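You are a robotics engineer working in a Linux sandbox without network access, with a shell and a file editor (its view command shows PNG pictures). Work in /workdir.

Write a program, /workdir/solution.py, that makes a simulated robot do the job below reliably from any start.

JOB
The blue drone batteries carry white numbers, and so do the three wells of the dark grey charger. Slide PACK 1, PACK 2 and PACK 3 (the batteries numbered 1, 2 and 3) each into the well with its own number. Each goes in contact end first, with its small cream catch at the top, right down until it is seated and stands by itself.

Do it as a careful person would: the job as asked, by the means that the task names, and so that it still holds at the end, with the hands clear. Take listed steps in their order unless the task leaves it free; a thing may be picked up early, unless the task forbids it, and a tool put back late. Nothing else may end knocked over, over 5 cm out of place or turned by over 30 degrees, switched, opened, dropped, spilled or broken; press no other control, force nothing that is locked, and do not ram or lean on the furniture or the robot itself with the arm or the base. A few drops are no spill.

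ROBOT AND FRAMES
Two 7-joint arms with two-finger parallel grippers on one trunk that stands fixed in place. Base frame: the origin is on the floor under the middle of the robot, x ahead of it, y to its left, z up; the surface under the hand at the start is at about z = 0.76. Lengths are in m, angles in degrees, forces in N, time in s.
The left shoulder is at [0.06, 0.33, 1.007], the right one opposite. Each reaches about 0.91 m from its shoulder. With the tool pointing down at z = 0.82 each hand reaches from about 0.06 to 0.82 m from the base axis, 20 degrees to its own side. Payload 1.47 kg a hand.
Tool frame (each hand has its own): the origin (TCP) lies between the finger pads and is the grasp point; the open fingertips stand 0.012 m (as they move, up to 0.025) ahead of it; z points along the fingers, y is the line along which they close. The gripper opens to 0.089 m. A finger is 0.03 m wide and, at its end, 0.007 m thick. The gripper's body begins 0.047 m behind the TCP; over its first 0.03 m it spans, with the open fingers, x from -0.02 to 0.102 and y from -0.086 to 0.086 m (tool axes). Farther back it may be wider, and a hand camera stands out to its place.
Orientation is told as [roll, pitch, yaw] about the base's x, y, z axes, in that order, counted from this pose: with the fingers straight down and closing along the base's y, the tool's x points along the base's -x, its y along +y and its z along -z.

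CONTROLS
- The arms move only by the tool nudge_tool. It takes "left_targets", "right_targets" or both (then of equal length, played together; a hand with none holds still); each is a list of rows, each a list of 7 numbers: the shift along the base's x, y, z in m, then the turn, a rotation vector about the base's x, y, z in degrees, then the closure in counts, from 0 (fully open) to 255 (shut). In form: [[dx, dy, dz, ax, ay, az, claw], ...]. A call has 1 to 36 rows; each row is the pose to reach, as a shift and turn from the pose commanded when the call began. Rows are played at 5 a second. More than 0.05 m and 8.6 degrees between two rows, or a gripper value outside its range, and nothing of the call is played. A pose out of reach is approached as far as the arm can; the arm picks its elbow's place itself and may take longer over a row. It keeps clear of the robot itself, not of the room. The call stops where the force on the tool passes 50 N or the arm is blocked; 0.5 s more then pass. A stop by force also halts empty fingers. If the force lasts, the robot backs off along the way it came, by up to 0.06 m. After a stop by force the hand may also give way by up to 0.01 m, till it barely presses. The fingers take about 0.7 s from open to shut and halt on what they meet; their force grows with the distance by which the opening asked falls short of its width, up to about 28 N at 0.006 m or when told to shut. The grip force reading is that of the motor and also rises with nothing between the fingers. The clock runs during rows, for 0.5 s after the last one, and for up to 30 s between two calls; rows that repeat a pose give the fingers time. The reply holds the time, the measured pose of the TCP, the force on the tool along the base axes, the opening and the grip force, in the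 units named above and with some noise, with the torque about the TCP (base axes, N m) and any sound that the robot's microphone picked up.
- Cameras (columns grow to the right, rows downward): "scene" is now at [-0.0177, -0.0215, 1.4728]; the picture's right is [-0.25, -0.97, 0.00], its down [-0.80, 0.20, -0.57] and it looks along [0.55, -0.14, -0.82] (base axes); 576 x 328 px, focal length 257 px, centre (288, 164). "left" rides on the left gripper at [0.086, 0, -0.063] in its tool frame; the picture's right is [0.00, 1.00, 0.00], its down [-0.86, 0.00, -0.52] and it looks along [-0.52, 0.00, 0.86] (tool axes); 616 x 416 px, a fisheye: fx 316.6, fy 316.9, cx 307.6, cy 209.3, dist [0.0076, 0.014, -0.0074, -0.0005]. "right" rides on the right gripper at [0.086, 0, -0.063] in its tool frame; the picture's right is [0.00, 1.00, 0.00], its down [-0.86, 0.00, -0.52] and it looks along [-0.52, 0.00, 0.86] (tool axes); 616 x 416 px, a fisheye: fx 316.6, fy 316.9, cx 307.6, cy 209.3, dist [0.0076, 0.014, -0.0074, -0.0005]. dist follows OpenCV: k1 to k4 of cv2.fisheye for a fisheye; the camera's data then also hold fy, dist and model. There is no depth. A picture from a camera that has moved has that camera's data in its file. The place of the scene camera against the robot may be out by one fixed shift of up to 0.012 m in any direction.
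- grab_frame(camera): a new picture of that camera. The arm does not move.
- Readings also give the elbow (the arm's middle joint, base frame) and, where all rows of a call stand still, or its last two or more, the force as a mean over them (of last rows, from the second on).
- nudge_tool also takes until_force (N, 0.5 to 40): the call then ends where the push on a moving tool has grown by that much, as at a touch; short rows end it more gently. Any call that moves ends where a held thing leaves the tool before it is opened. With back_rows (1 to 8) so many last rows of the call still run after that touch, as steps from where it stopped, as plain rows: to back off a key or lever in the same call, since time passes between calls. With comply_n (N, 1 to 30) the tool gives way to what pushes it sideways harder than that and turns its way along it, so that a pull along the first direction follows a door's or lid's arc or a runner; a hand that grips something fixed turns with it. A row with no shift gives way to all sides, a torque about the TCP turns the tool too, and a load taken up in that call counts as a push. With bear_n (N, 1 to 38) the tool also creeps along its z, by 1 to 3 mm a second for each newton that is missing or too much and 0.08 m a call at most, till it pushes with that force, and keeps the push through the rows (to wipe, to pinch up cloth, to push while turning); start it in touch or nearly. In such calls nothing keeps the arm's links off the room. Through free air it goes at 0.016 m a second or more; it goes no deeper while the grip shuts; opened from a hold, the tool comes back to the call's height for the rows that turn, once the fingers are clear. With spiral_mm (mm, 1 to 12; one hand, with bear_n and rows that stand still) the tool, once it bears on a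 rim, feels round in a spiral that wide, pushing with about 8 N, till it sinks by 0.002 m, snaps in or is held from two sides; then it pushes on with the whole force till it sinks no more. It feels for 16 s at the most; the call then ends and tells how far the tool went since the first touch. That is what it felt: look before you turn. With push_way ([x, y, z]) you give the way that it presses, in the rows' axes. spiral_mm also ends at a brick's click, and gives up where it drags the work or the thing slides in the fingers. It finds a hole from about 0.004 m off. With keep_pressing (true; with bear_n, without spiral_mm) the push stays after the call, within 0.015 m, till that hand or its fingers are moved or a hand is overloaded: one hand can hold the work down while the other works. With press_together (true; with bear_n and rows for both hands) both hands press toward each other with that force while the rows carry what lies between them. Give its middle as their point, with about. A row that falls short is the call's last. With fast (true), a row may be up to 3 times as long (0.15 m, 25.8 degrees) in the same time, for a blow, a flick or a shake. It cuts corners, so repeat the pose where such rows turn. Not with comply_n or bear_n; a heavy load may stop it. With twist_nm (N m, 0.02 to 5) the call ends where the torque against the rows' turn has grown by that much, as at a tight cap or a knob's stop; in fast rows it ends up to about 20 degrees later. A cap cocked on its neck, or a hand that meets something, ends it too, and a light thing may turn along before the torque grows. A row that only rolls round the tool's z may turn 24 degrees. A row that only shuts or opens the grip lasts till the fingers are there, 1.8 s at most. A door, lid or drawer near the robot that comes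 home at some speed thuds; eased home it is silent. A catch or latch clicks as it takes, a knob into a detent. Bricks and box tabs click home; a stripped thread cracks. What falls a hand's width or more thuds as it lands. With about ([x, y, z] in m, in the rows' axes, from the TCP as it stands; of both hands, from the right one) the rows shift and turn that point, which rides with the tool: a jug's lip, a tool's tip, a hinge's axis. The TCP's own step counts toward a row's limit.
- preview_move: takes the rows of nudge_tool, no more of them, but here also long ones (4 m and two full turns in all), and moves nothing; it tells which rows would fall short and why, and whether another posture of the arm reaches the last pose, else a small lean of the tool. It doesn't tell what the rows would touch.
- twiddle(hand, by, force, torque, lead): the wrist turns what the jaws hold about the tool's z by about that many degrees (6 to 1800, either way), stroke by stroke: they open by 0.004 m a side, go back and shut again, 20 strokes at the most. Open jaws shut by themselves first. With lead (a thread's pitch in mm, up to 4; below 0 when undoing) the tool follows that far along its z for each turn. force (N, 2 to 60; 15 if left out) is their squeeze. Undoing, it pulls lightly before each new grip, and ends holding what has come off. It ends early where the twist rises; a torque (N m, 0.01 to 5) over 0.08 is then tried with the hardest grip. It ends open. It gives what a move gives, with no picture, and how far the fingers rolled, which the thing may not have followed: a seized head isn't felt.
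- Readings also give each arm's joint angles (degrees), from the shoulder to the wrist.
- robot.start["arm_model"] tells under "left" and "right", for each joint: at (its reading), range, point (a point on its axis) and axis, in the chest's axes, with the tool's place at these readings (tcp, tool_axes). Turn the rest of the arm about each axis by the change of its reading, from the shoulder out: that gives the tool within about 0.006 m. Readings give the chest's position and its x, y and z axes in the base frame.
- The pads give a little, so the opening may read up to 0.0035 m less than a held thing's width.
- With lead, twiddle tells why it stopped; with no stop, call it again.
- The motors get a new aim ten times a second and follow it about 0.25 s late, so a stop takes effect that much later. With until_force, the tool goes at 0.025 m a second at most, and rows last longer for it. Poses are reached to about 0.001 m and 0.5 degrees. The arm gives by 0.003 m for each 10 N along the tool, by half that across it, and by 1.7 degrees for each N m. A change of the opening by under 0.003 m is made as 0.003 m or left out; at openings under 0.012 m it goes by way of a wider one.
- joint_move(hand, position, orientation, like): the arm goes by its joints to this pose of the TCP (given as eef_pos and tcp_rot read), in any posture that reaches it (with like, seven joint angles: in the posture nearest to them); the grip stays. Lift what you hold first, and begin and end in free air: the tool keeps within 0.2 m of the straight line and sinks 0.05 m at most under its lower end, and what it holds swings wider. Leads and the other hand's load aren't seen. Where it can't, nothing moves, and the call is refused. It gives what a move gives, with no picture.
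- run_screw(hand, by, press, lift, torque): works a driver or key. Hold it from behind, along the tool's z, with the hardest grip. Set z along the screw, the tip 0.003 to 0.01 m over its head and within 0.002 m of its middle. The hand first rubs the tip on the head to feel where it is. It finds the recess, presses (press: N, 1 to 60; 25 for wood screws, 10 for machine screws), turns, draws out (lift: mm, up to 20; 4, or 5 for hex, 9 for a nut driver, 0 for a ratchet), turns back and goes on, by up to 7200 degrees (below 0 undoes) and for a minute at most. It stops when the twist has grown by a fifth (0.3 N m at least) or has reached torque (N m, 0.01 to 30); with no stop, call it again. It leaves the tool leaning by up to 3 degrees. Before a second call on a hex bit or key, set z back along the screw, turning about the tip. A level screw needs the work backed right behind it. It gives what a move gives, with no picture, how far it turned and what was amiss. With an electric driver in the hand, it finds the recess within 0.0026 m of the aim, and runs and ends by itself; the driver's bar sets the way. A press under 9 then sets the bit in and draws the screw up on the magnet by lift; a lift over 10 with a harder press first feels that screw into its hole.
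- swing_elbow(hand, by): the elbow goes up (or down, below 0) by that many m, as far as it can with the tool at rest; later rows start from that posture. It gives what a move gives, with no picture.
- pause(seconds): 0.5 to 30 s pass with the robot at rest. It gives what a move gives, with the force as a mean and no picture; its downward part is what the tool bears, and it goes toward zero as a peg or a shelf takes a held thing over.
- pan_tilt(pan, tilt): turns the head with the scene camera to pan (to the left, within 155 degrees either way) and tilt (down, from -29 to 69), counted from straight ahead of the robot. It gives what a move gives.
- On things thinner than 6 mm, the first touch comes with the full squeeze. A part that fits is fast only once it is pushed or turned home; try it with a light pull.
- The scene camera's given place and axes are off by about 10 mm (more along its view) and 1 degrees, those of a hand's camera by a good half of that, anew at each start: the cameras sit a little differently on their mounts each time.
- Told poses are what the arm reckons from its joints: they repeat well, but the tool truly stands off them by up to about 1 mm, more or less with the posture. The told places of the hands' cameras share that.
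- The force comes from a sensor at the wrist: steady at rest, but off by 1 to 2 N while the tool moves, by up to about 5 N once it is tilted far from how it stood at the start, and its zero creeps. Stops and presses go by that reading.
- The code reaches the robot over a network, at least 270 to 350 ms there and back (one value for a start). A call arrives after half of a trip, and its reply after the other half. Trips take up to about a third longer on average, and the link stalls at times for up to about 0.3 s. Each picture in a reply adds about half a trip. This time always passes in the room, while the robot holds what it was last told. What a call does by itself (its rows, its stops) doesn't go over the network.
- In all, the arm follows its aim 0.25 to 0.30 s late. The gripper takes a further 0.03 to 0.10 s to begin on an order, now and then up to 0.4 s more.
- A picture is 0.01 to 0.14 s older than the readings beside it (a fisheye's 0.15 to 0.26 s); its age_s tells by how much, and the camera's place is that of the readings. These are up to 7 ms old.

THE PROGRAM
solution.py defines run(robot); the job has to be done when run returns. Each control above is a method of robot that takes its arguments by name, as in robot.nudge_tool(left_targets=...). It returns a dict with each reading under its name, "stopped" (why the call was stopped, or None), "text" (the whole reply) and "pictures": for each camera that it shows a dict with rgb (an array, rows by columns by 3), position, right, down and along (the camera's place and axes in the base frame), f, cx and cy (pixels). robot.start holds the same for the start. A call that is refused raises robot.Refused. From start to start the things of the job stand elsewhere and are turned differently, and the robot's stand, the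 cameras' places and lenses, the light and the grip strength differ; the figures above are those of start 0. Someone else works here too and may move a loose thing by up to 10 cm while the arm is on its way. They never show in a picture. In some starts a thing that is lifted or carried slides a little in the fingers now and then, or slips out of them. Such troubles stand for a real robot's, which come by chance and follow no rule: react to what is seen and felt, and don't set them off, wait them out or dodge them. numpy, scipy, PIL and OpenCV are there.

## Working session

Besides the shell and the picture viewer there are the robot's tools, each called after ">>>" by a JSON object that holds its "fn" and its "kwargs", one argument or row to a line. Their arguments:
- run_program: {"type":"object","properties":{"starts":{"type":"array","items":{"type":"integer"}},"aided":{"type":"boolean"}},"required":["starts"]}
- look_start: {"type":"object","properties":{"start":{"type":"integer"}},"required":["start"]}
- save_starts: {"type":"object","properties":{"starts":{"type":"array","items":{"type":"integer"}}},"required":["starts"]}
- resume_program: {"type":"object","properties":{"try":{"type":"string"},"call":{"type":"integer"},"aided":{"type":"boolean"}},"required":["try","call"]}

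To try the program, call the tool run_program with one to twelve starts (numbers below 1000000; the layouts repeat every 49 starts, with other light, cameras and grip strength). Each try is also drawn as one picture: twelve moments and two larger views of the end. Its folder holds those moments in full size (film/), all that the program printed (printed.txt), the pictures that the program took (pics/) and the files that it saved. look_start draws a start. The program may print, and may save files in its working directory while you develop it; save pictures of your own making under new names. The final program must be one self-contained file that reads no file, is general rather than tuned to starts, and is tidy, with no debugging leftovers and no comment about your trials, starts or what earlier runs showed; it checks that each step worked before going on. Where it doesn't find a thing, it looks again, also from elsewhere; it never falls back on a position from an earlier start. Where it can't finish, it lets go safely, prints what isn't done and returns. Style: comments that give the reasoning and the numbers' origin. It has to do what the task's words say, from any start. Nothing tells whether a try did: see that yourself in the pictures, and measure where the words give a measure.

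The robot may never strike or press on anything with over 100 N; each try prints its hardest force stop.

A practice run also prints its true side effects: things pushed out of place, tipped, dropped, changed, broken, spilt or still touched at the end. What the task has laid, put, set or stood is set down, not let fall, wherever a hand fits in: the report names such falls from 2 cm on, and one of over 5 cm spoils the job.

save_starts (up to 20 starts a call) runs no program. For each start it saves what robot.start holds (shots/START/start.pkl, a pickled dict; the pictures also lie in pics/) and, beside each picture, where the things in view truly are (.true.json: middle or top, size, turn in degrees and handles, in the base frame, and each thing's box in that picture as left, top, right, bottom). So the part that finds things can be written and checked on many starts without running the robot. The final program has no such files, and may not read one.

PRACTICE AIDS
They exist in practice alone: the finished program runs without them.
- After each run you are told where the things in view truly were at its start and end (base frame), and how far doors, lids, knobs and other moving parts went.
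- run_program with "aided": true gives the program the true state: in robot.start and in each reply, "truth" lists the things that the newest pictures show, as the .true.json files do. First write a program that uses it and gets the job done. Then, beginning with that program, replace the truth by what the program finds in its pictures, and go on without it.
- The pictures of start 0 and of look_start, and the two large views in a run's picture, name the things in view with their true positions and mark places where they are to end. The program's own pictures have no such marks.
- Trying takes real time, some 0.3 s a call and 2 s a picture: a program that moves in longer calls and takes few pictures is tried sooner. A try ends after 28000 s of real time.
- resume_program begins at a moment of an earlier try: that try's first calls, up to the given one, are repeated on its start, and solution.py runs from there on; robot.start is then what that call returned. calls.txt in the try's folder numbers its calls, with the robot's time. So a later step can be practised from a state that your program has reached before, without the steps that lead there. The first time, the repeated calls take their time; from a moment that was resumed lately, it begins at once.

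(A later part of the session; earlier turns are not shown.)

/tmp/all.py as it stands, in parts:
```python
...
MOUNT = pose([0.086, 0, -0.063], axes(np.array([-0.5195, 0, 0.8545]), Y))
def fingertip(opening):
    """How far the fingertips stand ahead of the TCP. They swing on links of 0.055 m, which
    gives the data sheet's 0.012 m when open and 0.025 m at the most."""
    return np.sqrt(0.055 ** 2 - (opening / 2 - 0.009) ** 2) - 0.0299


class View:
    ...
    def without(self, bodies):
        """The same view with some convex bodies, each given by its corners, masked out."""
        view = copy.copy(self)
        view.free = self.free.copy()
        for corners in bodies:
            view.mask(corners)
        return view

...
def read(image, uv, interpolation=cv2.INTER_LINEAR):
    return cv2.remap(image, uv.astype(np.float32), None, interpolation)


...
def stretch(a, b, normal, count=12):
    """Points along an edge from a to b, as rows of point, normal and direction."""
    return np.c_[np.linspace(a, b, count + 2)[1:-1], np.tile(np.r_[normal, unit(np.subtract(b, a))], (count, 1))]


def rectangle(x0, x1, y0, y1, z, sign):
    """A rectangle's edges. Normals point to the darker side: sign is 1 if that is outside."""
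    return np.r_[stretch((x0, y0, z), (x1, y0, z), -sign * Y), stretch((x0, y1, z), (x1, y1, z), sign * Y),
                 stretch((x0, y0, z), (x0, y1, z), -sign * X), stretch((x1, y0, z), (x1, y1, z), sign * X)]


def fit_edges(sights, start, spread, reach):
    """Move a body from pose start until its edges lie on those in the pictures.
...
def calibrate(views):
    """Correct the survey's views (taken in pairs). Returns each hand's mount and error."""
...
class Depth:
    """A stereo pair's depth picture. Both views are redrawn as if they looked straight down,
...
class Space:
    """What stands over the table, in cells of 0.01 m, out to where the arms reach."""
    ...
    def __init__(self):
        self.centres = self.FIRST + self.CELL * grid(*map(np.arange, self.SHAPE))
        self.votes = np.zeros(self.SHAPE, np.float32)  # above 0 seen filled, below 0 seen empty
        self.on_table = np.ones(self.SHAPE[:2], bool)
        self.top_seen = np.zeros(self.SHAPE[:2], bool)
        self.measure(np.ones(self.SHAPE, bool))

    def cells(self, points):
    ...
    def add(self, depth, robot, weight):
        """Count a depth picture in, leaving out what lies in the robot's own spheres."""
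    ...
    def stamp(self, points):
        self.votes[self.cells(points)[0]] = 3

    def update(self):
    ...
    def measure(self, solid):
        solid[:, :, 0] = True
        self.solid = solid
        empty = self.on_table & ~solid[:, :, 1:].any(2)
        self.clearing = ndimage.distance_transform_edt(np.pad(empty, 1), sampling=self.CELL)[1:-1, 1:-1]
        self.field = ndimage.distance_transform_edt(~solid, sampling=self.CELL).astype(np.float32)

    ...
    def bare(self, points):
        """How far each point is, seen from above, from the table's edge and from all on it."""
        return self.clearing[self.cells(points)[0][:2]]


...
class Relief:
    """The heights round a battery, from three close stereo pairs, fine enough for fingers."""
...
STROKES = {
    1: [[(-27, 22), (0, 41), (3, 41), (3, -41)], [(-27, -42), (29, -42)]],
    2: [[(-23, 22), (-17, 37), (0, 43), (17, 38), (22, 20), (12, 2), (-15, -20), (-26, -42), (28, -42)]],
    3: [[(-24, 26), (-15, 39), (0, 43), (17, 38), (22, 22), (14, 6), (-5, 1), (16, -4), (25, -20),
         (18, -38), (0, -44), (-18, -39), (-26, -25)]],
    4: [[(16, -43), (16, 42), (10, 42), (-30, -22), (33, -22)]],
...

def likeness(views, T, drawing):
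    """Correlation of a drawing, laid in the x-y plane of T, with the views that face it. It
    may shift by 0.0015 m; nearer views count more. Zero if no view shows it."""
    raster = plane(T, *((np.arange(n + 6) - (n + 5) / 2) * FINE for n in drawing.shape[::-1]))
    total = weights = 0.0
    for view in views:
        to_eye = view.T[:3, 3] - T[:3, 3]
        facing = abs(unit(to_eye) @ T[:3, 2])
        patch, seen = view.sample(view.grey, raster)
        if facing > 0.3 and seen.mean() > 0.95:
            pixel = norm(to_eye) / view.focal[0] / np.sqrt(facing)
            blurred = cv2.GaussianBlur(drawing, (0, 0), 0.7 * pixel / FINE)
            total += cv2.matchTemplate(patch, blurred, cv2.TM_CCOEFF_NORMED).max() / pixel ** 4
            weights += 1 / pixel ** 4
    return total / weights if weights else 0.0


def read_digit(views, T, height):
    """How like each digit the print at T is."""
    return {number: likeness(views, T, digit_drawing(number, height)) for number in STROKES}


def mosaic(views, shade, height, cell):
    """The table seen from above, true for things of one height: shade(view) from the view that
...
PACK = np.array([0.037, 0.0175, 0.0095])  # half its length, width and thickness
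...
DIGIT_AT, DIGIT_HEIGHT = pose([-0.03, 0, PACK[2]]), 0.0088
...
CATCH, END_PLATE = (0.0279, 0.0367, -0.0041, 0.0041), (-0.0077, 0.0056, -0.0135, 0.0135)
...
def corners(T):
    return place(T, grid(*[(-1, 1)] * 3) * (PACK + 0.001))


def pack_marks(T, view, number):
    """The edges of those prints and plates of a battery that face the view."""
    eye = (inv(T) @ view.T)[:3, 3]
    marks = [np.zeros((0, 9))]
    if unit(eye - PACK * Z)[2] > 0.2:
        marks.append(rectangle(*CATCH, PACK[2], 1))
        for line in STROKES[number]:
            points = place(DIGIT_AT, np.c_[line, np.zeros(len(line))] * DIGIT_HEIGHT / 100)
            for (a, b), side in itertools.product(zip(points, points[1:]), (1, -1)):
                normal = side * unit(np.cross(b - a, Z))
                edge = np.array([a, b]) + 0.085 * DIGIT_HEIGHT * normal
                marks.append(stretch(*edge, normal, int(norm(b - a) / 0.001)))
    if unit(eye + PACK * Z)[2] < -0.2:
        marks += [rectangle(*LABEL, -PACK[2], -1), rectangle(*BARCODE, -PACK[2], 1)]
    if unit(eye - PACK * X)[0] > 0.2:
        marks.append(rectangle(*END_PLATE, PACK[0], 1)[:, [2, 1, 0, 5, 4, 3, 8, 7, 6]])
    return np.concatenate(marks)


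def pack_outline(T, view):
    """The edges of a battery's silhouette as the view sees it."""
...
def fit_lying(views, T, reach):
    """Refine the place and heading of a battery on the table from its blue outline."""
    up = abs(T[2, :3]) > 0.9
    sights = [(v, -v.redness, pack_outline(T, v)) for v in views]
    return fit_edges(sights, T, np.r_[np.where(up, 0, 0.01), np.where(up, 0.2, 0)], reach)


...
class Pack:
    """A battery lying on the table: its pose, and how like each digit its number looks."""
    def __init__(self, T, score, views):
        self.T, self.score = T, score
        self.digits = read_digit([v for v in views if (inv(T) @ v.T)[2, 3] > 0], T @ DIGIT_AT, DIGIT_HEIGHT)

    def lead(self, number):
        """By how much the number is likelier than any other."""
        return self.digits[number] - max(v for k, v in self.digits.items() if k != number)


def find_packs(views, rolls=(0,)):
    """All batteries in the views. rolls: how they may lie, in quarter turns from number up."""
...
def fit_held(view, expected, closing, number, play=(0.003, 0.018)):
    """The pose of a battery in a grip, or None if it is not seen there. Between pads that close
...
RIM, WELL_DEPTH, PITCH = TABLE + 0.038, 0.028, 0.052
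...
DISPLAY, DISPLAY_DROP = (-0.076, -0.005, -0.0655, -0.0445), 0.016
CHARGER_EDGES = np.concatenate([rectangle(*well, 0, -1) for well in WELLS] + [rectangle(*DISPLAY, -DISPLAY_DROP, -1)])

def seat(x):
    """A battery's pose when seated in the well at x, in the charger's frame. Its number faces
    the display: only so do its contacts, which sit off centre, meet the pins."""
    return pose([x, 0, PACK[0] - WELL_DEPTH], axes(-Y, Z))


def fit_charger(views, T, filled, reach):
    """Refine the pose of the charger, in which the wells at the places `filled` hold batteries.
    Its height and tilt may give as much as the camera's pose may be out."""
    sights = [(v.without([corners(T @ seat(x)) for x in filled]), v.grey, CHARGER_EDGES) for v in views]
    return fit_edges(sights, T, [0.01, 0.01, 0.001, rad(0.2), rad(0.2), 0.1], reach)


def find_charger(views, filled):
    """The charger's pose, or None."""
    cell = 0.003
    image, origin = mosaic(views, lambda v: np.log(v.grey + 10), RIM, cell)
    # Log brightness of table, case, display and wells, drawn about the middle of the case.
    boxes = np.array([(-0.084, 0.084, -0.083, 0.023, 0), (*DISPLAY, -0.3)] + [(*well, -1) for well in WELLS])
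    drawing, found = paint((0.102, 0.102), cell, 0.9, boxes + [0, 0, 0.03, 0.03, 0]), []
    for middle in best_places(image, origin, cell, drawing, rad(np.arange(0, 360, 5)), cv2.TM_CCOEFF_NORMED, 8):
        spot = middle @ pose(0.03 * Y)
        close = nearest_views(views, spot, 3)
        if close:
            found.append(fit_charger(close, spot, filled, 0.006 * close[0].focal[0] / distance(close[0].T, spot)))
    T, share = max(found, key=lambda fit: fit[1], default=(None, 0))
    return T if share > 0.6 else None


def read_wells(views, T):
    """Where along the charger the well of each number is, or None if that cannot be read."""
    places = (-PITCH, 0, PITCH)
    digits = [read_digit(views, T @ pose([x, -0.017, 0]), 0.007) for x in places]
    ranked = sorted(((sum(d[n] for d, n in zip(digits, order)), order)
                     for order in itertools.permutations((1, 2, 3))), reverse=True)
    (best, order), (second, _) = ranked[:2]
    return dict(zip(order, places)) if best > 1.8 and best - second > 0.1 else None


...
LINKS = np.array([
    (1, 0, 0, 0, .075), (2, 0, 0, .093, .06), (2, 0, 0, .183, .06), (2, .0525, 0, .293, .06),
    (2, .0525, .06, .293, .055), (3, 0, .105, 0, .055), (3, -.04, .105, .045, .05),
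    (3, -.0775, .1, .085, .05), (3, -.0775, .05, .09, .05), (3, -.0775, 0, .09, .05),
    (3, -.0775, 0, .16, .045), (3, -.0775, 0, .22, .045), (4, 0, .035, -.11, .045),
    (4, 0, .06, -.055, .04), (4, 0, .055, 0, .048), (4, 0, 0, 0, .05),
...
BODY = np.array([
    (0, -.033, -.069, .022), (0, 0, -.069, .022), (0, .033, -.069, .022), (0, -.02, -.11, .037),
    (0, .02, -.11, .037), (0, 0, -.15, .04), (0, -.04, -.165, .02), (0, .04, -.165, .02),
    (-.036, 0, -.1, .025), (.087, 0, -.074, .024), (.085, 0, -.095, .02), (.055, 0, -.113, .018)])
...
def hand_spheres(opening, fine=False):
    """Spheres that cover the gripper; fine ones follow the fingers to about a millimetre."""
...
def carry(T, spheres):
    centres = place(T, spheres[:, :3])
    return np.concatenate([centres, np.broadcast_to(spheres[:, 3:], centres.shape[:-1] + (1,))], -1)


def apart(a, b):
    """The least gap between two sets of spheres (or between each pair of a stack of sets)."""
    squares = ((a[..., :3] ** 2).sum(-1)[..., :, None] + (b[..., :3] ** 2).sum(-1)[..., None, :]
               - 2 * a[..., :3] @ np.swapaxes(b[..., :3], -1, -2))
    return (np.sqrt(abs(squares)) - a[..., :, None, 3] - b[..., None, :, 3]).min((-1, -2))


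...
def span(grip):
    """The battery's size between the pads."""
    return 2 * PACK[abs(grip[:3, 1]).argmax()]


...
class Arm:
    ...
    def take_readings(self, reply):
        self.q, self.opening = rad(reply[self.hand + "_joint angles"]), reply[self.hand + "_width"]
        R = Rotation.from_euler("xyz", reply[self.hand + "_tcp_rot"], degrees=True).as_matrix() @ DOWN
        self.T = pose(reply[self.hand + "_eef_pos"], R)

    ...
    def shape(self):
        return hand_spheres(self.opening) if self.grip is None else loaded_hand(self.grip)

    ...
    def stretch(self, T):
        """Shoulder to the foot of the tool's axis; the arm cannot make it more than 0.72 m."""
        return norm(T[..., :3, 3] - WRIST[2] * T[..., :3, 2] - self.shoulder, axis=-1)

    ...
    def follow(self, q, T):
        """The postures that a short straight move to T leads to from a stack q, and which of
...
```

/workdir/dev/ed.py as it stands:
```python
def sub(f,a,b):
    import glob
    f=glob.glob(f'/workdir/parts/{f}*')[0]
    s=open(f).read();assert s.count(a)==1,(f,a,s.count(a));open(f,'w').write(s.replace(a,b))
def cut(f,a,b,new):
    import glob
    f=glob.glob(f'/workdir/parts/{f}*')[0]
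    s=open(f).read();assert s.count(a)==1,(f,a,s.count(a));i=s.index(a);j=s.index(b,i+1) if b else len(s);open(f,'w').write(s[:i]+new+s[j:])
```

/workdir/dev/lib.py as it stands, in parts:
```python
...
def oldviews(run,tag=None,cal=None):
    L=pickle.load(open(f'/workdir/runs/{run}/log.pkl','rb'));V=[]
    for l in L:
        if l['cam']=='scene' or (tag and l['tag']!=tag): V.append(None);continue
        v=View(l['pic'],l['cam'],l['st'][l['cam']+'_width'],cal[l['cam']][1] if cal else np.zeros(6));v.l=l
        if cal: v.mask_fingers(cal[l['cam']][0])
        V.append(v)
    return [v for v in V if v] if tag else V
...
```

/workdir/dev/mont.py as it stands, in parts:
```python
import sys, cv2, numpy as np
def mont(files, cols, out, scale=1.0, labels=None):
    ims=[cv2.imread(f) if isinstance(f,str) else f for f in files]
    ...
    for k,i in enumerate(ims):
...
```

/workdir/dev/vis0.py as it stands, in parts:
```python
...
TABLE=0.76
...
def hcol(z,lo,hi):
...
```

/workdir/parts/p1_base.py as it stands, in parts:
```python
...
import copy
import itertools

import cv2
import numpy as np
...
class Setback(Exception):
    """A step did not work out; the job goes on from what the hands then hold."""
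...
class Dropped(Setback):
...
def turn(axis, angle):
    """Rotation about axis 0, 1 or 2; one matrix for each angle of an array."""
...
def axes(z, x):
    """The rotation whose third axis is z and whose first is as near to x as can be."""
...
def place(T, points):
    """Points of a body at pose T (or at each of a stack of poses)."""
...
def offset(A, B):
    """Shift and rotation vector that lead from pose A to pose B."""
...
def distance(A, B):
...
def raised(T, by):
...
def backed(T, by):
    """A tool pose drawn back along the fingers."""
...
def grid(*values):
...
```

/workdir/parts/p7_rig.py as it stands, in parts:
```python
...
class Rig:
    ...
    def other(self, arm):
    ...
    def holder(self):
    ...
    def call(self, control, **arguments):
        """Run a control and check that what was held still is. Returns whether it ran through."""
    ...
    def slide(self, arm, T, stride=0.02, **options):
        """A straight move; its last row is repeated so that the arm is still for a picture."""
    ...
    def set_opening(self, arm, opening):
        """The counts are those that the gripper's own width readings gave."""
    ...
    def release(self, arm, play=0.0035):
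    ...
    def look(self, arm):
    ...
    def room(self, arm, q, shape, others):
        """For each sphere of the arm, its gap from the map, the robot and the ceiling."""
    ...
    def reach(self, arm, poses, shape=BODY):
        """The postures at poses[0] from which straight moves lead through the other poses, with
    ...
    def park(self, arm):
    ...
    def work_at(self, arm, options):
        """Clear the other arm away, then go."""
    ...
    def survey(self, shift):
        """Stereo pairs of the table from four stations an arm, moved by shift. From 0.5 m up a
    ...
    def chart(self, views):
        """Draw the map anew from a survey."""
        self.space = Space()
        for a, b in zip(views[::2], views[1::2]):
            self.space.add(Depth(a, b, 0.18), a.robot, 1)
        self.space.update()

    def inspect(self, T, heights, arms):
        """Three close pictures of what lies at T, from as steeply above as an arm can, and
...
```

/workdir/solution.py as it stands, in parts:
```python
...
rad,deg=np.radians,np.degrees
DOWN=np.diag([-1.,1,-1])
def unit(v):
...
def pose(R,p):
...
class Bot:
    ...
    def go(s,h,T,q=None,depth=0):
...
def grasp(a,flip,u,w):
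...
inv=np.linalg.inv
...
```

```bash
cd /workdir; cat > parts/p8_grips.py <<'E'

# ---------------------------------------------------------------- grips

PAD = 0.015  # half a finger's width
HOVER, LOW_HOVER = 0.06, 0.006  # a battery's lower end over the rim: above its neighbours, and just clear
APPROACH = 0.06  # length of the straight move into a grip and out of it
TAKER_PLAY = 0.01  # between battery and pads as the second hand slides on


def ground_under(T):
    """The frame on the table under a lying battery, and the battery's half sizes in it."""
    ground = pose([*T[:2, 3], TABLE], axes(Z, T[:3, 0]))
    return ground, abs(ground[:3, :3].T @ T[:3, :3]) @ PACK


def table_grips(T, relief):
    """Grips from above on a battery lying at T, best first, as (cost, kind, grip, opening).
    Grips of a kind are turned alike. A cost of 1 is about as bad as 1 mm too little room."""
    ground, half = ground_under(T)
    found = []
    for closing in (1, 0):
        width, length, tip = 2 * half[closing], half[1 - closing], fingertip(2 * half[closing])
        pitch, flip, along, floor = grid(rad(np.arange(-60, 61, 15)), [0, np.pi], np.arange(-0.032, 0.033, 0.004),
                                         [0.0035, 0.006, 0.009, 0.011]).T
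        # The fingertip's middle stands at `along`, its lower corner `floor` above the table.
        tips = np.c_[along, 0 * along, floor + PAD * abs(np.sin(pitch))]
        tools = backed(pose(tips, turn(1, pitch) @ turn(2, flip) @ DOWN), tip)
        pad = place(tools, grid(np.arange(-0.014, PAD, 0.002), [0], tip - np.arange(0.001, 0.03, 0.002)))
        touch = (abs(pad[..., 0]) < length - 0.002) & (abs(pad[..., 2] - half[2]) < half[2] - 0.0025)
        area = 4.0 * touch.sum(1)  # mm2 of a pad on the flat of the battery's side
        tools = pose(R=turn(2, np.pi / 2 * (1 - closing))) @ tools
        for play, price in ((0.007, 0), (0.004, 0.4), (0.0025, 1.2)):
            spheres = carry(tools, hand_spheres(width + 2 * play, fine=True))
            body = spheres[:, :len(BODY)]
            gap = relief.gap(spheres).min(1) if relief else np.full(len(tools), 0.01)
            cost = (price + 1000 * np.maximum(0, 0.003 - gap) + 100 * np.maximum(0, 0.008 - gap)
                    + np.maximum(0, 240 - area) / 70 + 0.3 * abs(pitch) + 10 * abs(along) + 0.5 * (1 - closing))
            for k in np.flatnonzero((area >= 90) & ((body[..., 2] - body[..., 3]).min(1) > 0.012) & (cost < 20)):
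                found.append((cost[k], (closing, pitch[k], flip[k]), inv(T) @ ground @ tools[k], width + 2 * play))
    return sorted(found, key=lambda entry: entry[0])


def fit_to_insert(grip):
    """Whether a hand with this grip clears the charger and the batteries beside the well, and
    its camera sees both the battery's face and the rim from high enough to measure them."""
    eye = (grip @ MOUNT)[:3, 3]
    if abs(grip[1, 1]) < 0.9 or eye[0] < 0 or abs(unit(eye + PACK * X)[2]) < 0.4:
        return False
    spheres = carry(seat(0) @ grip, hand_spheres(span(grip) + 0.007, fine=True))
    for middle, half in CHARGER_BOXES:
        if (norm(np.maximum(0, abs(spheres[:, :3] - middle) - half), axis=1) - spheres[:, 3]).min() < 0.001:
            return False
    return True


def end_grips():
    """Grips on the sides of the catch end, with their cost: best is the tool in line with the
    battery and the camera on the side of the label, whose print is the easiest to measure."""
    found = []
    for lean, flip in itertools.product(rad(np.arange(-45, 46, 15)), (0, np.pi)):
        # The pads' middle line runs 0.011 m below the top, and the fingertips go 0.014 m past it.
        grip = pose(0.026 * X, turn(1, np.pi / 2 - lean) @ turn(2, flip) @ DOWN)
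        grip = backed(grip, fingertip(2 * PACK[1]) - 0.014)
        if fit_to_insert(grip):
            found.append((abs(lean) + 0.4 * (grip[2, 0] > 0), grip))
    return found


def fit_to_pass(given, taken):
    """Whether one hand can slide into the grip `taken` while the other has the grip `given`."""
    giver = carry(given, hand_spheres(span(given) + 0.005, fine=True))
    way = taken @ pose(np.outer([0, -0.02, -0.04], Z))
    taker = carry(way, hand_spheres(span(taken) + 2 * TAKER_PLAY, fine=True)).reshape(3, -1, 4)
    shut = carry(taken, hand_spheres(span(taken), fine=True))
    return (min(apart(taker, giver).min(), apart(shut, giver)) > 0.005
            and min(apart(taker[:, :len(BODY)], giver).min(), apart(taker, giver[:len(BODY)]).min()) > 0.012)


def resting(grip):
    """How a battery can be set down from a grip: lying if the tool then still points down."""
    lying = min(turn(0, np.pi / 2 * np.arange(4)), key=lambda R: (R @ grip[:3, 2])[2])
    R = lying if (lying @ grip[:3, 2])[2] < -0.4 else seat(0)[:3, :3]
    return pose([0, 0, TABLE + abs(R[2]) @ PACK], R)
E
cat > parts/p9_job.py <<'E'

# ---------------------------------------------------------------- the job

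NUMBERS = (1, 2, 3)
PASSING, RELAYING = 1.5, 6  # what a hand-over and a stop on the table add to a plan's cost
CLOSE = (0.18, 0.23, 0.29)  # camera heights from which a digit spans 10 px or more


class Job(Rig):
    def __init__(self, robot):
        super().__init__(robot)
        self.packs, self.charger, self.wells, self.seated = [], None, None, set()
        self.dropped = None  # number and place of a battery that left a hand
        self.bumps = []  # tool poses on the way to which a finger met something
        self.surveys = 0

    # ------------------------------------------------------------ finding things

    def filled(self):
        return [self.wells[number] for number in self.seated]

    def take_stock(self):
        """Survey the table, each time from other stations, and note what lies on it."""
        views = self.survey(np.array([(0, 0, 0), (0.06, 0.07, -0.02), (-0.04, -0.07, 0.02)])[self.surveys % 3])
        if not self.surveys:
            cameras = calibrate(views)
            for arm in self.arms:
                arm.mount, arm.error = cameras[arm.hand]
        self.surveys += 1
        self.chart(views)
        self.packs = find_packs(views, range(4) if self.dropped else (0,))
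        self.charger = find_charger(views, self.filled())

    def check_charger(self, arms):
        """Measure the charger from close by, and read its wells if that has not been done."""
        for heights in (CLOSE, CLOSE[1:], (0.35,)) if self.charger is not None else ():
            views, _ = self.inspect(self.charger @ pose(-0.02 * Y), heights, arms)
            found = find_charger(views, self.filled())
            if found is not None:
                self.charger = level(found)
                self.wells = self.wells or read_wells(views, found)
                if self.wells:
                    return views
        self.charger = None
        raise Setback("the charger or its numbers cannot be made out")

    def find(self, number):
        """Look closely at the likeliest batteries until this one is seen. Returns its pose and
        the relief round it."""
        for _ in range(8):
            spots = [p for p in self.packs if p.number == number or (p.number is None and p.looks < 2)]
            if not spots:
                break
            spot = max(spots, key=lambda p: (p.number == number, -p.looks, p.lead(number)))
            # A second look is from higher up, which also shows a battery that has been moved.
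            views, depths = self.inspect(ground_under(spot.T)[0] @ pose(2 * PACK * Z), CLOSE[min(spot.looks, 2):], self.arms)
            spot.looks += 1
            if spot.looks >= 2:
                self.packs.remove(spot)
            for pack in find_packs(views, range(4) if self.dropped else (0,)):
                self.enter(pack, spot)
                if pack.number == number and distance(pack.T, spot.T) < 0.05:
                    return pack, Relief(depths, *ground_under(pack.T))
        self.packs = None
        raise Setback(f"battery {number} is not where it was looked for")

    def enter(self, pack, spot):
        """Put a battery seen from close by on the list, in place of what was known of it."""
        best = max(pack.digits, key=pack.digits.get)
        if pack.digits[best] > 0.7 and pack.lead(best) > 0.07:
            pack.number = best
        elif self.dropped and pack.T[2, 2] < 0.5:
            pack.number = self.dropped[0]  # only one that has fallen can have turned over
        same = [p for p in self.packs + [spot] if distance(p.T, pack.T) < 0.02]
        pack.number = pack.number or next((p.number for p in same if p.number), None)
        pack.looks = 0 if pack.number else max((p.looks for p in same), default=0)
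        self.packs = [p for p in self.packs if p not in same and (p.number is None or p.number != pack.number)] + [pack]

    def find_dropped(self):
        """See whether a battery that left the hand stands in its well; else note where to look."""
        number, where = self.dropped
        if norm(where[:2] - self.charger[:2, 3]) < 0.15:
            views = self.check_charger(self.arms)
            if stands_in(views, self.charger @ seat(self.wells[number]), number):
                return self.note_seated(number)
        spot = Pack(pose([*where[:2], TABLE + PACK[2]]), 0, [])
        spot.number, spot.looks = number, 1
        self.packs.append(spot)

    # ------------------------------------------------------------ planning

    def insertions(self, arm, grip, number):
        """Postures over a well from which the arm can insert with this grip."""
        T = self.charger @ seat(self.wells[number]) @ grip
        return self.reach(arm, [raised(T, WELL_DEPTH + HOVER), raised(T, WELL_DEPTH), T]) if fit_to_insert(grip) else []

    def takings(self, arm, number):
        """The grips in which the arm could take a battery over and insert it, best first."""
        found = [(price + options[0][0], grip) for price, grip in end_grips()
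                 for options in [self.insertions(arm, grip, number)] if options]
        return sorted(found, key=lambda entry: entry[0])

    def plan_pick(self, T, relief, number, takings):
        """The cheapest way to pick up a battery at T and bring it home, or None."""
        best, reaches, finishes = None, {}, {}
        for price, kind, grip, opening in table_grips(T, relief):
            if best and price > best.cost:
                break
            tool = T @ grip
            price += 4 * sum(distance(tool, b) < 0.01 and norm(offset(tool, b)[1]) < rad(20) for b in self.bumps)
            for arm in self.arms:
                key = arm, kind, round(grip[0, 3] / 0.008)
                if key not in reaches:
                    reaches[key] = self.reach(arm, [raised(tool, APPROACH), tool])
                if not reaches[key] or (best and price + reaches[key][0][0] > best.cost):
                    continue
                if key not in finishes:
                    direct = [cost for cost, _ in self.insertions(arm, grip, number)[:1]]
                    passed = (PASSING + cost for cost, taken in takings[self.other(arm)] if fit_to_pass(grip, taken))
                    finishes[key] = min(direct + [next(passed, RELAYING), RELAYING])
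                cost = price + reaches[key][0][0] + finishes[key]
                if not best or cost < best.cost:
                    best = SimpleNamespace(cost=cost, arm=arm, grip=grip, opening=opening, finish=finishes[key])
        return best

    def plan_meeting(self, giver, taken, number):
        """A place in the air where both hands can hold the battery: low, over bare table and
        near its way to the well. Returns the cost and the postures of giver and taker, or None."""
        taker, count = self.other(giver), 30000
        places = pose(self.random.uniform([0.3, -0.45, TABLE + 0.07], [0.85, 0.45, TABLE + 0.28], (count, 3)),
                      Rotation.from_quat(self.random.normal(size=(count, 4))).as_matrix())
        for arm, grip in ((giver, giver.grip), (taker, taken)):
            tools = places @ grip
            places = places[(arm.stretch(tools) < 0.66) & (arm.stretch(tools) > 0.25) & (tools[:, 2, 2] < 0.2)
                            & (tools[:, 1, 2] * arm.side < 0.4)]
        for grip in (giver.grip, backed(giver.grip, APPROACH), taken, backed(taken, APPROACH)):
            places = places[self.space.gap(carry(places @ grip, hand_spheres(0.05))).min(1) > MARGIN]
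        at = places[:, :3, 3]
        prices = (10 * (at[:, 2] - TABLE) + 25 * np.maximum(0, 0.08 - self.space.bare(at))
                  + norm(at - giver.T[:3, 3], axis=1) + norm(at - self.charger[:3, 3], axis=1))
        found = []
        for k in np.argsort(prices)[:400]:
            if len(found) > 12:
                break
            give, take = places[k] @ giver.grip, places[k] @ taken
            giving = self.reach(giver, [give, backed(give, APPROACH)])
            taking = self.reach(taker, [backed(take, APPROACH), take]) if giving else []
            for (a, p), (b, q) in itertools.product(giving[:9:3], taking[:9:3]):
                one, two = giver.spheres(p, BODY), taker.spheres(taker.follow(q[None], take)[0][0], BODY)
                if min(apart(one[:len(LINKS)], two), apart(one, two[:len(LINKS)])) > 0.035:
                    found.append((prices[k] + a + b, p, q))
                    break
        return min(found, key=lambda entry: entry[0], default=None)

    # ------------------------------------------------------------ handling

    def pick(self, number):
        pack, relief = self.find(number)
        plan = self.plan_pick(pack.T, relief, number, {arm: self.takings(arm, number) for arm in self.arms})
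        if plan is None:
            raise Setback(f"no hand can get at battery {number}")
        arm, tool = plan.arm, pack.T @ plan.grip
        self.work_at(arm, self.reach(arm, [raised(tool, APPROACH), tool]))
        self.set_opening(arm, plan.opening)
        # Someone may have moved it meanwhile; this picture also takes out the arm's own error.
        view = self.look(arm)
        T, share = fit_lying([view], pack.T, 10)
        if share < 0.5 or distance(T, pack.T) > 0.006 or norm(offset(T, pack.T)[1]) > rad(5):
            raise Setback(f"battery {number} no longer lies as it did")
        tool = arm.T @ inv(view.tool) @ T @ plan.grip
        self.slide(arm, raised(tool, 0.03))
        self.slide(arm, tool, 0.003, until_force=4)
        short = arm.T[2, 3] - tool[2, 3]
        if short > 0.004:
            self.bumps.append(pack.T @ plan.grip)
        elif not self.grasp(arm, inv(T) @ raised(T @ plan.grip, short)):
            self.bumps.append(pack.T @ plan.grip)
            self.set_opening(arm, plan.opening)
        else:
            self.packs.remove(pack)
            self.dropped = None
        self.slide(arm, raised(arm.T, APPROACH), 0.01)
        if arm.grip is None:
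            raise Setback(f"the fingers did not get round battery {number}")

    def measure_grip(self, arm, number):
        """A battery may slide in the fingers: see how it sits now. Returns the view."""
        view = self.look(arm)
        held = fit_held(view, view.tool @ inv(arm.grip), abs(arm.grip[:3, 1]).argmax(), number)
        if held is not None:
            arm.grip = inv(held) @ view.tool
        return view

    def hand_over(self, giver, number):
        """Pass the battery to the other hand. Returns False if there is no way to."""
        taker = self.other(giver)
        fitting = [grip for _, grip in self.takings(taker, number) if fit_to_pass(giver.grip, grip)]
        plans = [(plan, grip) for grip in fitting[:3] for plan in [self.plan_meeting(giver, grip, number)] if plan]
        if not plans:
            return False
        (_, giving, taking), taken = plans[0]
        planned = giver.grip
        self.work_at(giver, [(0, giving)])
        self.measure_grip(giver, number)
        if not fit_to_pass(giver.grip, taken):
            raise Setback("the battery has slid too far for the other hand's grip")
        self.slide(giver, giver.T @ inv(planned) @ giver.grip)
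        self.set_opening(taker, span(taken) + 2 * TAKER_PLAY)
        self.go(taker, [(0, taking)])
        held = giver.T @ inv(giver.grip)
        for back in (0.03, 0):  # the nearer the camera, the better it measures
            view = self.look(taker)
            seen = fit_held(view, held, abs(giver.grip[:3, 1]).argmax(), number)
            held = held if seen is None else seen
            if not self.slide(taker, backed(taker.T @ inv(view.tool) @ held @ taken, back), 0.004, until_force=5):
                break
        else:
            if self.grasp(taker, taken):
                self.release(giver, 0.005)
                self.slide(giver, backed(giver.T, APPROACH))
                return True
        self.set_opening(taker, span(taken) + 2 * TAKER_PLAY)
        self.slide(taker, backed(taker.T, APPROACH))
        raise Setback("the second hand did not get hold of the battery")

    def lay_down(self, arm, number, for_good=False):
        """Set the battery down on bare table; unless for good, where it can best be taken again."""
        takings = {} if for_good else {a: self.takings(a, number) for a in self.arms}
        spots = self.space.centres[::Space.SHAPE[2]]
        spots = self.random.permutation(spots[self.space.bare(spots) >= min(0.065, self.space.clearing.max())])
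        prices = 2 * norm(spots - arm.T[:3, 3], axis=1) + 30 * np.maximum(0, 0.1 - self.space.bare(spots))
        found = []
        for k in np.argsort(prices + self.random.uniform(0, 1.5, len(spots)))[:300]:
            T = pose([*spots[k, :2], 0], turn(2, self.random.uniform(0, 2 * np.pi))) @ resting(arm.grip)
            options = self.reach(arm, [raised(T @ arm.grip, APPROACH), T @ arm.grip])
            if options:
                plan = None if for_good else self.plan_pick(T, None, number, takings)
                found.append((prices[k] + options[0][0] + (plan.cost if plan else 20), T, options))
                if len(found) >= 15:
                    break
        if not found:
            raise Setback("no room to set the battery down")
        _, T, options = min(found, key=lambda entry: entry[0])
        self.work_at(arm, options)
        self.measure_grip(arm, number)
        tool = T @ arm.grip
        self.slide(arm, raised(tool, 0.012), 0.01)
        self.slide(arm, raised(tool, -0.004), 0.0015, until_force=3)
        self.release(arm, 0.005)
        self.slide(arm, raised(arm.T, APPROACH))
        self.space.stamp(corners(T))
        self.space.update()
        pack = Pack(T, 1, [])
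        pack.number = number
        self.packs = (self.packs or []) + [pack]

    def aim(self, arm, number):
        """The tool's pose with the battery seated, from one picture that shows both it and the
        charger, so that the errors of the camera's and the arm's places drop out."""
        view = self.measure_grip(arm, number)
        clear = view.without([corners(view.tool @ inv(arm.grip))])
        charger, share = fit_charger([clear], self.charger, self.filled(), 10, self.wells)
        if share < 0.5:
            return None
        self.charger = level(charger)
        return arm.T @ inv(view.tool) @ charger @ seat(self.wells[number]) @ arm.grip

    def insert(self, arm, number, options):
        self.work_at(arm, options)
        for attempt in range(3):
            for _ in range(5):
                home = self.aim(arm, number)
                if home is None:
                    self.slide(arm, pose([*arm.T[:2, 3], max(arm.T[2, 3], arm.tool(options[0][1])[2, 3])], arm.T[:3, :3]))
                    self.check_charger([arm])
                    raise Setback("the charger no longer stands as it did")
                # The battery's lower end has 0.0009 m of play in the well.
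                end = inv(arm.grip) @ pose(-PACK * X)
                miss = norm((home @ end - arm.T @ end)[:2, 3])
                height = (arm.T @ end - home @ end)[2, 3] - WELL_DEPTH
                if miss < 0.0005 and height < LOW_HOVER + 0.002:
                    break
                self.slide(arm, raised(home, WELL_DEPTH + (max(height, LOW_HOVER) if miss > 0.006 else LOW_HOVER)), 0.01)
            if self.lower(arm, home, attempt):
                break
            self.slide(arm, raised(home, WELL_DEPTH + LOW_HOVER), 0.005)
        else:
            self.slide(arm, raised(home, WELL_DEPTH + HOVER))
            raise Setback(f"battery {number} does not go into its well")
        self.release(arm)
        self.slide(arm, raised(arm.T, APPROACH), 0.01)
        if not stands_in([self.look(arm)], self.charger @ seat(self.wells[number]), number):
            self.slide(arm, raised(arm.T, WELL_DEPTH))
            raise Dropped(arm)
        self.note_seated(number)

    def lower(self, arm, home, feel):
        """Slide the battery down until the well's floor stops it. Returns whether it got there."""
        self.slide(arm, raised(home, -0.004), 0.002, until_force=4)
        left = arm.T[2, 3] - home[2, 3]
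        if left > WELL_DEPTH - 0.005 and feel:
            self.call(self.robot.nudge_tool, **{arm.hand + "_targets": [[0] * 6 + [arm.claw]] * 2},
                      bear_n=8, spiral_mm=4, push_way=[0, 0, -1])
            left = arm.T[2, 3] - home[2, 3]
        if 0.002 < left < WELL_DEPTH - 0.005:  # it is in, but rubs
            self.slide(arm, raised(arm.T, -left - 0.004), 0.002, until_force=10)
            left = arm.T[2, 3] - home[2, 3]
        return left < 0.003

    def note_seated(self, number):
        self.seated.add(number)
        self.dropped = None
        self.space.stamp(place(self.charger @ seat(self.wells[number]), grid(*[np.linspace(-1, 1, 9)] * 3) * PACK))
        self.space.update()

    # ------------------------------------------------------------ the course of the job

    def advance(self, number):
        """Do the next thing that brings this battery nearer to its well."""
        arm = self.holder()
        if arm is None:
            if self.packs is None or self.charger is None:
                self.take_stock()
            if self.wells is None:
                self.check_charger(self.arms)
            if self.dropped and self.dropped[1] is not None:
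                self.find_dropped()
                self.dropped = self.dropped and (number, None)
            if number not in self.seated:
                self.pick(number)
        elif self.charger is None:
            self.lay_down(arm, number, for_good=True)
        elif options := self.insertions(arm, arm.grip, number):
            self.insert(arm, number, options)
        elif not self.hand_over(arm, number):
            self.lay_down(arm, number)

    def deliver(self, number):
        setbacks = 0
        for _ in range(16):
            if number in self.seated or setbacks > 5:
                break
            try:
                self.advance(number)
            except Setback as setback:
                print(f"battery {number}: {setback}")
                setbacks += 1
                if isinstance(setback, Dropped):
                    self.dropped = number, setback.arm.T[:3, 3]
        if self.holder():
            self.lay_down(self.holder(), number, for_good=True)

    def work(self):
        for arm in self.arms:  # over everything on the table, before any of it has been seen
            self.slide(arm, raised(arm.T, max(0, TABLE + 0.38 - arm.T[2, 3])), 0.03)
        for number in NUMBERS * 2:  # one that could not be got at may be free once the others are in
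            self.deliver(number)
        for arm in self.arms:
            self.park(arm)


def run(robot):
    job = Job(robot)
    try:
        job.work()
    except Setback as setback:
        print(f"stopped: {setback}")
    missing = [number for number in NUMBERS if number not in job.seated]
    print(f"not done: batteries {missing} are not in their wells" if missing else "all three batteries are seated")
E
python - <<'E'
exec(open('/workdir/dev/ed.py').read())
sub('p1','import itertools\n','import itertools\nfrom types import SimpleNamespace\n')
sub('p5','''        marks.append(rectangle(*CATCH, PACK[2], 1))
        for line in STROKES[number]:
            points = place(DIGIT_AT, np.c_[line, np.zeros(len(line))] * DIGIT_HEIGHT / 100)
            for (a, b), side in itertools.product(zip(points, points[1:]), (1, -1)):
                normal = side * unit(np.cross(b - a, Z))
                edge = np.array([a, b]) + 0.085 * DIGIT_HEIGHT * normal
                marks.append(stretch(*edge, normal, int(norm(b - a) / 0.001)))
''','''        marks += [rectangle(*CATCH, PACK[2], 1), digit_edges(number, DIGIT_AT, DIGIT_HEIGHT)]
''')
sub('p5','''def likeness(views''','''def digit_edges(number, T, height):
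    """Both edges of the strokes of a white digit printed at T, a point every millimetre."""
    edges = []
    for line in STROKES[number]:
        points = place(T, np.c_[line, np.zeros(len(line))] * height / 100)
        for (a, b), side in itertools.product(zip(points, points[1:]), (1, -1)):
            normal = side * unit(np.cross(b - a, Z))
            edges.append(stretch(*(np.array([a, b]) + 0.085 * height * normal), normal, int(norm(b - a) / 0.001)))
    return np.concatenate(edges)


def likeness(views''')
sub('p5','''        self.T, self.score = T, score
''','''        self.T, self.score = T, score
        self.number, self.looks = None, 0  # set once it has been read; close looks that failed to
''')
cut('p5','def fit_charger','def find_charger','''def fit_charger(views, T, filled, reach, wells=None):
    """Refine the pose of the charger, in which the wells at the places `filled` hold batteries.
    Its height and tilt may give as much as the camera's pose may be out."""
    digits = [digit_edges(number, pose(x * X) @ WELL_DIGIT_AT, WELL_DIGIT_HEIGHT) for number, x in (wells or {}).items()]
    edges = np.concatenate([CHARGER_EDGES] + digits)
    sights = [(v.without([corners(T @ seat(x)) for x in filled]), v.grey, edges) for v in views]
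    return fit_edges(sights, T, [0.01, 0.01, 0.001, rad(0.2), rad(0.2), 0.1], reach)


def level(T):
    return pose([*T[:2, 3], RIM], axes(Z, T[:3, 0]))


def stands_in(views, T, number):
    """Whether the part above the rim shows a battery at T, to within 0.003 m."""
    sights = []
    for view in views:
        for image, edges in ((view.grey, pack_marks(T, view, number)), (-view.redness, pack_outline(T, view))):
            sights.append((view, image, edges[edges[:, 0] > WELL_DEPTH - PACK[0] + 0.002]))
    found, share = fit_edges([s for s in sights if len(s[2])], T, [0.002] * 3 + [rad(1.5)] * 3, 6)
    return share > 0.45 and abs(found[2, 3] - T[2, 3]) < 0.003


''')
sub('p5','''read_digit(views, T @ pose([x, -0.017, 0]), 0.007)''','''read_digit(views, T @ pose(x * X) @ WELL_DIGIT_AT, WELL_DIGIT_HEIGHT)''')
sub('p5','''CHARGER_EDGES =''','''WELL_DIGIT_AT, WELL_DIGIT_HEIGHT = pose(-0.017 * Y), 0.007
# Middles and half sizes, from any well, of its block, the deck with the buttons and two neighbours.
CHARGER_BOXES = np.array([((0, 0, -0.016), (0.14, 0.025, 0.02)), ((0, -0.05, -0.024), (0.14, 0.035, 0.016)),
                          ((-PITCH, 0, 0.009), PACK[[1, 2, 0]]), ((PITCH, 0, 0.009), PACK[[1, 2, 0]])])
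CHARGER_EDGES =''')
sub('p4','''        self.measure(np.ones(self.SHAPE, bool))
''','''        self.plain = np.ones(self.SHAPE[:2], bool)  # where the table's own colour shows
        self.measure((self.centres[:, 2] < TABLE + 0.3).reshape(self.SHAPE))  # until it has been seen
''')
sub('p4','empty = self.on_table & ~solid[:, :, 1:].any(2)','empty = self.on_table & self.plain & ~solid[:, :, 2:].any(2)')
sub('p7','''        self.space = Space()
        for a, b in zip''','''        self.space = Space()
        # Flat things are lost in the depths' noise, but grey, white or black lie 0.4 from wood.
        self.space.plain = abs(mosaic(views, blueness, TABLE, Space.CELL)[0].T) < 0.25
        for a, b in zip''')
E
cat > dev/hooks.py <<'E'


# ================================================================ DEV HOOKS
import pickle as _pk, time as _tm, traceback as _tb
np.set_printoptions(precision=4, suppress=True, linewidth=200, legacy="1.25")
_S = SimpleNamespace(t=0.0, log=[], truth=None, job=None)
def _slim(r):
    r = dict(r)
    r["pictures"] = {c: {**p, "rgb": cv2.imencode(".png", p["rgb"], [cv2.IMWRITE_PNG_COMPRESSION, 1])[1]} for c, p in (r.get("pictures") or {}).items()}
    return r
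class _Proxy:
    def __init__(s, robot):
        s._r = robot; s.start = robot.start; s.Refused = robot.Refused; _S.log.append(("start", {}, _slim(robot.start)))
    def __getattr__(s, name):
        def f(**kw):
            try: r = getattr(s._r, name)(**kw)
            except s.Refused as e:
                _S.log.append((name, kw, str(e))); _p("REFUSED", name, str(e)[:200]); raise
            _S.log.append((name, kw, _slim(r))); _S.t = r.get("time", _S.t) or _S.t
            if r.get("truth"): _S.truth = r["truth"]
            if r.get("stopped"): _p("  stop:", name, str(r["stopped"])[:150], [r.get(h + "_wrist_force") for h in ("left", "right")])
            for l in r.get("text", "").split("\n"):
                if "sound" in l or "heard" in l or "spiral" in l: _p("  text:", l[:200])
            return r
        return f
def _p(*a): print(f"[{len(_S.log) - 1:3d} {_S.t:5.0f}]", *a, flush=True)
def _yaw(T): return round(float(deg(np.arctan2(T[1, 0], T[0, 0]))), 1)
def _g(g): return f"p{(g[:3,3]*1e3).round(1)} z{g[:3,2].round(2)} x{g[:3,0].round(2)}"
def _wrap(owner, name, before=None, after=None):
    old = getattr(owner, name) if not isinstance(owner, dict) else owner[name]
    def new(*a, **k):
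        if before: before(*a, **k)
        t = _tm.process_time(); r = old(*a, **k); _S.dt = round(_tm.process_time() - t, 1)
        if after: after(r, *a, **k)
        return r
    if isinstance(owner, dict): owner[name] = new
    else: setattr(owner, name, new)
_G = globals()
def _pk_s(p): b = max(p.digits, key=p.digits.get); return f"({p.T[0,3]:.3f},{p.T[1,3]:.3f},{_yaw(p.T)},up{p.T[2,2]:.0f} s{p.score:.2f} #{b} {p.digits[b]:.2f}+{p.lead(b):.2f})"
_wrap(_G, "find_packs", after=lambda r, *a: _p("packs", *[_pk_s(p) for p in r]))
_wrap(_G, "find_charger", after=lambda r, *a: _p("charger", None if r is None else (r[:3, 3], _yaw(r))))
_wrap(_G, "read_wells", after=lambda r, *a: _p("wells", r))
_wrap(_G, "calibrate", after=lambda r, *a: _p("calib", *[(h, ((inv(MOUNT) @ m)[:3, 3] * 1e3).round(1), (e[:3] * 1e3).round(1), deg(e[3:]).round(2)) for h, (m, e) in r.items()]))
def _fe(r, *a, **k): _S.share = round(float(r[1]), 2); _S.fit = r[0]
_wrap(_G, "fit_edges", after=_fe)
_wrap(_G, "fit_held", after=lambda r, v, E, *a, **k: _p("  held", v.hand, _S.share, None if r is None else [(x * s).round(1) for x, s in zip(offset(np.eye(4), inv(E) @ r), (1e3, 57.3))]))
_wrap(_G, "stands_in", after=lambda r, v, T, n: _p("  stands", n, r, _S.share, ((inv(T) @ _S.fit)[:3, 3] * 1e3).round(1)))
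def _fl(r, views, T, reach):
    if len(views) == 1 and reach == 10: _p("  pregrasp", round(r[1], 2), ((inv(T) @ r[0])[:3, 3] * 1e3).round(1), round(_yaw(inv(T) @ r[0]), 1))
_wrap(_G, "fit_lying", after=_fl)
def _fc(r, views, T, filled, reach, wells=None):
    if wells: _p("  chfit", round(r[1], 2), ((inv(T) @ r[0])[:3, 3] * 1e3).round(1), _yaw(inv(T) @ r[0]))
_wrap(_G, "fit_charger", after=_fc)
_wrap(Rig, "route", after=lambda r, s, arm, goal: (r is None or len(r) > 1 or _S.dt > 1.5) and _p("  route", arm.hand, None if r is None else len(r), _S.dt, "s"))
def _sw(r, s, arm, q, halvings=4):
    if abs(arm.q - q).max() > rad(8): _p("  posture off", arm.hand, deg(arm.q - q).round(), deg(q).round())
_wrap(Rig, "swing", after=_sw)
_wrap(Rig, "inspect", after=lambda r, s, T, h, arms: _p("inspected", r[0][0].hand, T[:2, 3].round(3), "eye", (r[0][0].T[:3, 3] - T[:3, 3]).round(2), _S.dt, "s"))
_wrap(Rig, "grasp", after=lambda r, s, arm, g: _p("  grasp", arm.hand, r, arm.opening))
def _pp(r, s, T, relief, n, tk):
    if relief: _p("plan", n, r and f"{r.arm.hand} cost {r.cost:.1f} fin {r.finish:.1f} open {r.opening:.4f} {_g(r.grip)} gap {1e3 * relief.gap(carry(inv(ground_under(T)[0]) @ T @ r.grip, hand_spheres(r.opening, True))).min():.1f}", "takings", {a.hand: [round(float(c), 1) for c, _ in t[:2]] for a, t in tk.items()}, _S.dt, "s")
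_wrap(Job, "plan_pick", after=_pp)
_wrap(Job, "plan_meeting", after=lambda r, s, g, tk, n: _p("meeting", _g(tk), r and (round(r[0], 1), (g.tool(r[1]) @ inv(g.grip))[:3, 3].round(2)), _S.dt, "s"))
_wrap(Job, "lay_down", after=lambda r, s, *a, **k: _p("laid down", s.packs[-1].T[:2, 3], _yaw(s.packs[-1].T), _S.dt, "s"))
_wrap(Job, "insert", before=lambda s, arm, n, o: _p("insert", n, arm.hand, _g(arm.grip), round(o[0][0], 1)))
_wrap(Job, "lower", after=lambda r, s, arm, home, feel: _p("  lowered", r, ((arm.T - home)[:3, 3] * 1e3).round(1), "F", _S.log[-1][2].get(arm.hand + "_wrist_force")))
_wrap(Job, "work", before=lambda s: setattr(_S, "job", s))
_run = run
def run(robot):
    try: _run(_Proxy(robot))
    except Exception: _tb.print_exc(); print(_tb.format_exc())
    finally:
        _p("end")
        if not getattr(robot, "replay", False): _pk.dump(_S.log, open("log.pkl", "wb"))
E
cat > dev/build.sh <<'E'
#!/bin/bash
cd /workdir; cat parts/p*.py > solution.py; [ "$1" = final ] || cat dev/hooks.py >> solution.py; python -m py_compile solution.py && wc -l solution.py
E
chmod +x dev/build.sh; dev/build.sh
cat > /tmp/a4.py <<'E'
exec(open('/workdir/dev/lib.py').read())
exec(open('/workdir/dev/hooks.py').read())
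C=pickle.load(open('/tmp/C.pkl','rb'));cal,V=C['010_start16']
class R: start=pickle.load(open('shots/16/start.pkl','rb'))
j=Job(R)
for v in V:
    for a in j.arms: a.take_readings(v.l['st'])
    v.robot=np.concatenate([a.spheres(a.q,a.shape()) for a in j.arms])
for a in j.arms: a.parking=a.q
t=time.time();j.chart(V);print(time.time()-t)
j.charger=level(find_charger(V,[]));j.wells={1:-PITCH,2:0,3:PITCH}
print([(round(c,2),_g(g)) for c,g in end_grips()])
A=oldviews('010_start16',None,cal);out=[]
from vis0 import hcol
H=np.where(j.space.solid,np.arange(33)*0.01,0).max(2);out+=[cv2.resize(hcol(H,0,.15)[::-1,::-1],None,fx=3,fy=3,interpolation=0),cv2.resize(hcol(j.space.clearing,0,.15)[::-1,::-1],None,fx=3,fy=3,interpolation=0)]
for k in(16,22):
    D=[Depth(a,b,0.09) for a,b in itertools.combinations(A[k:k+3],2)]
    for p in find_packs(A[k:k+3]):
        n=max(p.digits,key=p.digits.get)
        if n==4: continue
        rel=Relief(D,*ground_under(p.T));out.append(cv2.resize(hcol(rel.height.T[::-1].clip(0),0,.05),None,fx=2,fy=2,interpolation=0))
        pl=j.plan_pick(p.T,rel,n,{a:j.takings(a,n) for a in j.arms})
        pl.arm.grip=pl.grip
        for c,g in j.takings(j.other(pl.arm),n)[:2]:
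            if fit_to_pass(pl.grip,g): j.plan_meeting(pl.arm,g,n)
        pl.arm.grip=None
mont(out,2,'v/a.png')
E
python /tmp/a4.py
```

```text
1781 solution.py
3.844146966934204
[ -1     0] charger (array([0.5413, 0.0725, 0.7981]), 90.4)
[(0.79, 'p[33.4  0.  -7.4] z[-0.71  0.    0.71] x[-0.71 -0.   -0.71]'), (0.52, 'p[35.   0.  -5.2] z[-0.87  0.    0.5 ] x[-0.5  -0.   -0.87]'), (0.26, 'p[36.1  0.  -2.7] z[-0.97  0.    0.26] x[-0.26 -0.   -0.97]'), (0.4, 'p[36.4  0.   0. ] z[-1.  0. -0.] x[-0.  0.  1.]'), (0.0, 'p[36.4  0.   0. ] z[-1.  0. -0.] x[ 0. -0. -1.]'), (0.66, 'p[36.1  0.   2.7] z[-0.97  0.   -0.26] x[-0.26  0.    0.97]'), (0.92, 'p[35.   0.   5.2] z[-0.87  0.   -0.5 ] x[-0.5   0.    0.87]'), (1.19, 'p[33.4  0.   7.4] z[-0.71  0.   -0.71] x[-0.71  0.    0.71]')]
[ -1     0] packs (0.427,-0.456,178.1,up1 s0.80 #2 0.95+0.18) (0.504,-0.457,174.6,up1 s0.72 #1 0.96+0.21)
[ -1     0] plan 2 right cost 4.1 fin 2.4 open 0.0430 p[-12.    0.   23.9] z[ 0. -0. -1.] x[-1. -0. -0.] gap 2.5 takings {'left': [0.9, 0.9], 'right': [0.5, 0.8]} 0.4 s
[ -1     0] meeting p[36.4  0.   0. ] z[-1.  0. -0.] x[-0.  0.  1.] (2.8, array([ 0.56, -0.25,  0.87])) 0.2 s
[ -1     0] meeting p[36.4  0.   0. ] z[-1.  0. -0.] x[ 0. -0. -1.] (3.0, array([ 0.49, -0.19,  0.83])) 0.2 s
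[ -1     0] plan 1 right cost 5.1 fin 2.0 open 0.0430 p[-28.   -0.   23.9] z[-0.  0. -1.] x[-1.  0.  0.] gap 2.2 takings {'left': [0.5, 0.7], 'right': [0.5, 0.7]} 0.1 s
[ -1     0] meeting p[36.4  0.   0. ] z[-1.  0. -0.] x[ 0. -0. -1.] (3.0, array([ 0.56, -0.23,  0.91])) 0.3 s
[ -1     0] meeting p[36.4  0.   0. ] z[-1.  0. -0.] x[-0.  0.  1.] (3.1, array([ 0.56, -0.23,  0.93])) 0.3 s
[ -1     0] packs (0.822,0.062,84.0,up1 s0.88 #4 0.97+0.35) (0.701,0.086,-124.1,up1 s0.86 #3 0.96+0.19)
[ -1     0] plan 3 left cost 4.5 fin 3.6 open 0.0490 p[-8.   0.  23.9] z[-0. -0. -1.] x[-1. -0.  0.] gap 5.0 takings {'left': [1.0, 1.4], 'right': [2.1]} 1.0 s
[ -1     0] meeting p[36.4  0.   0. ] z[-1.  0. -0.] x[-0.  0.  1.] (3.2, array([ 0.52, -0.18,  0.84])) 0.3 s
```

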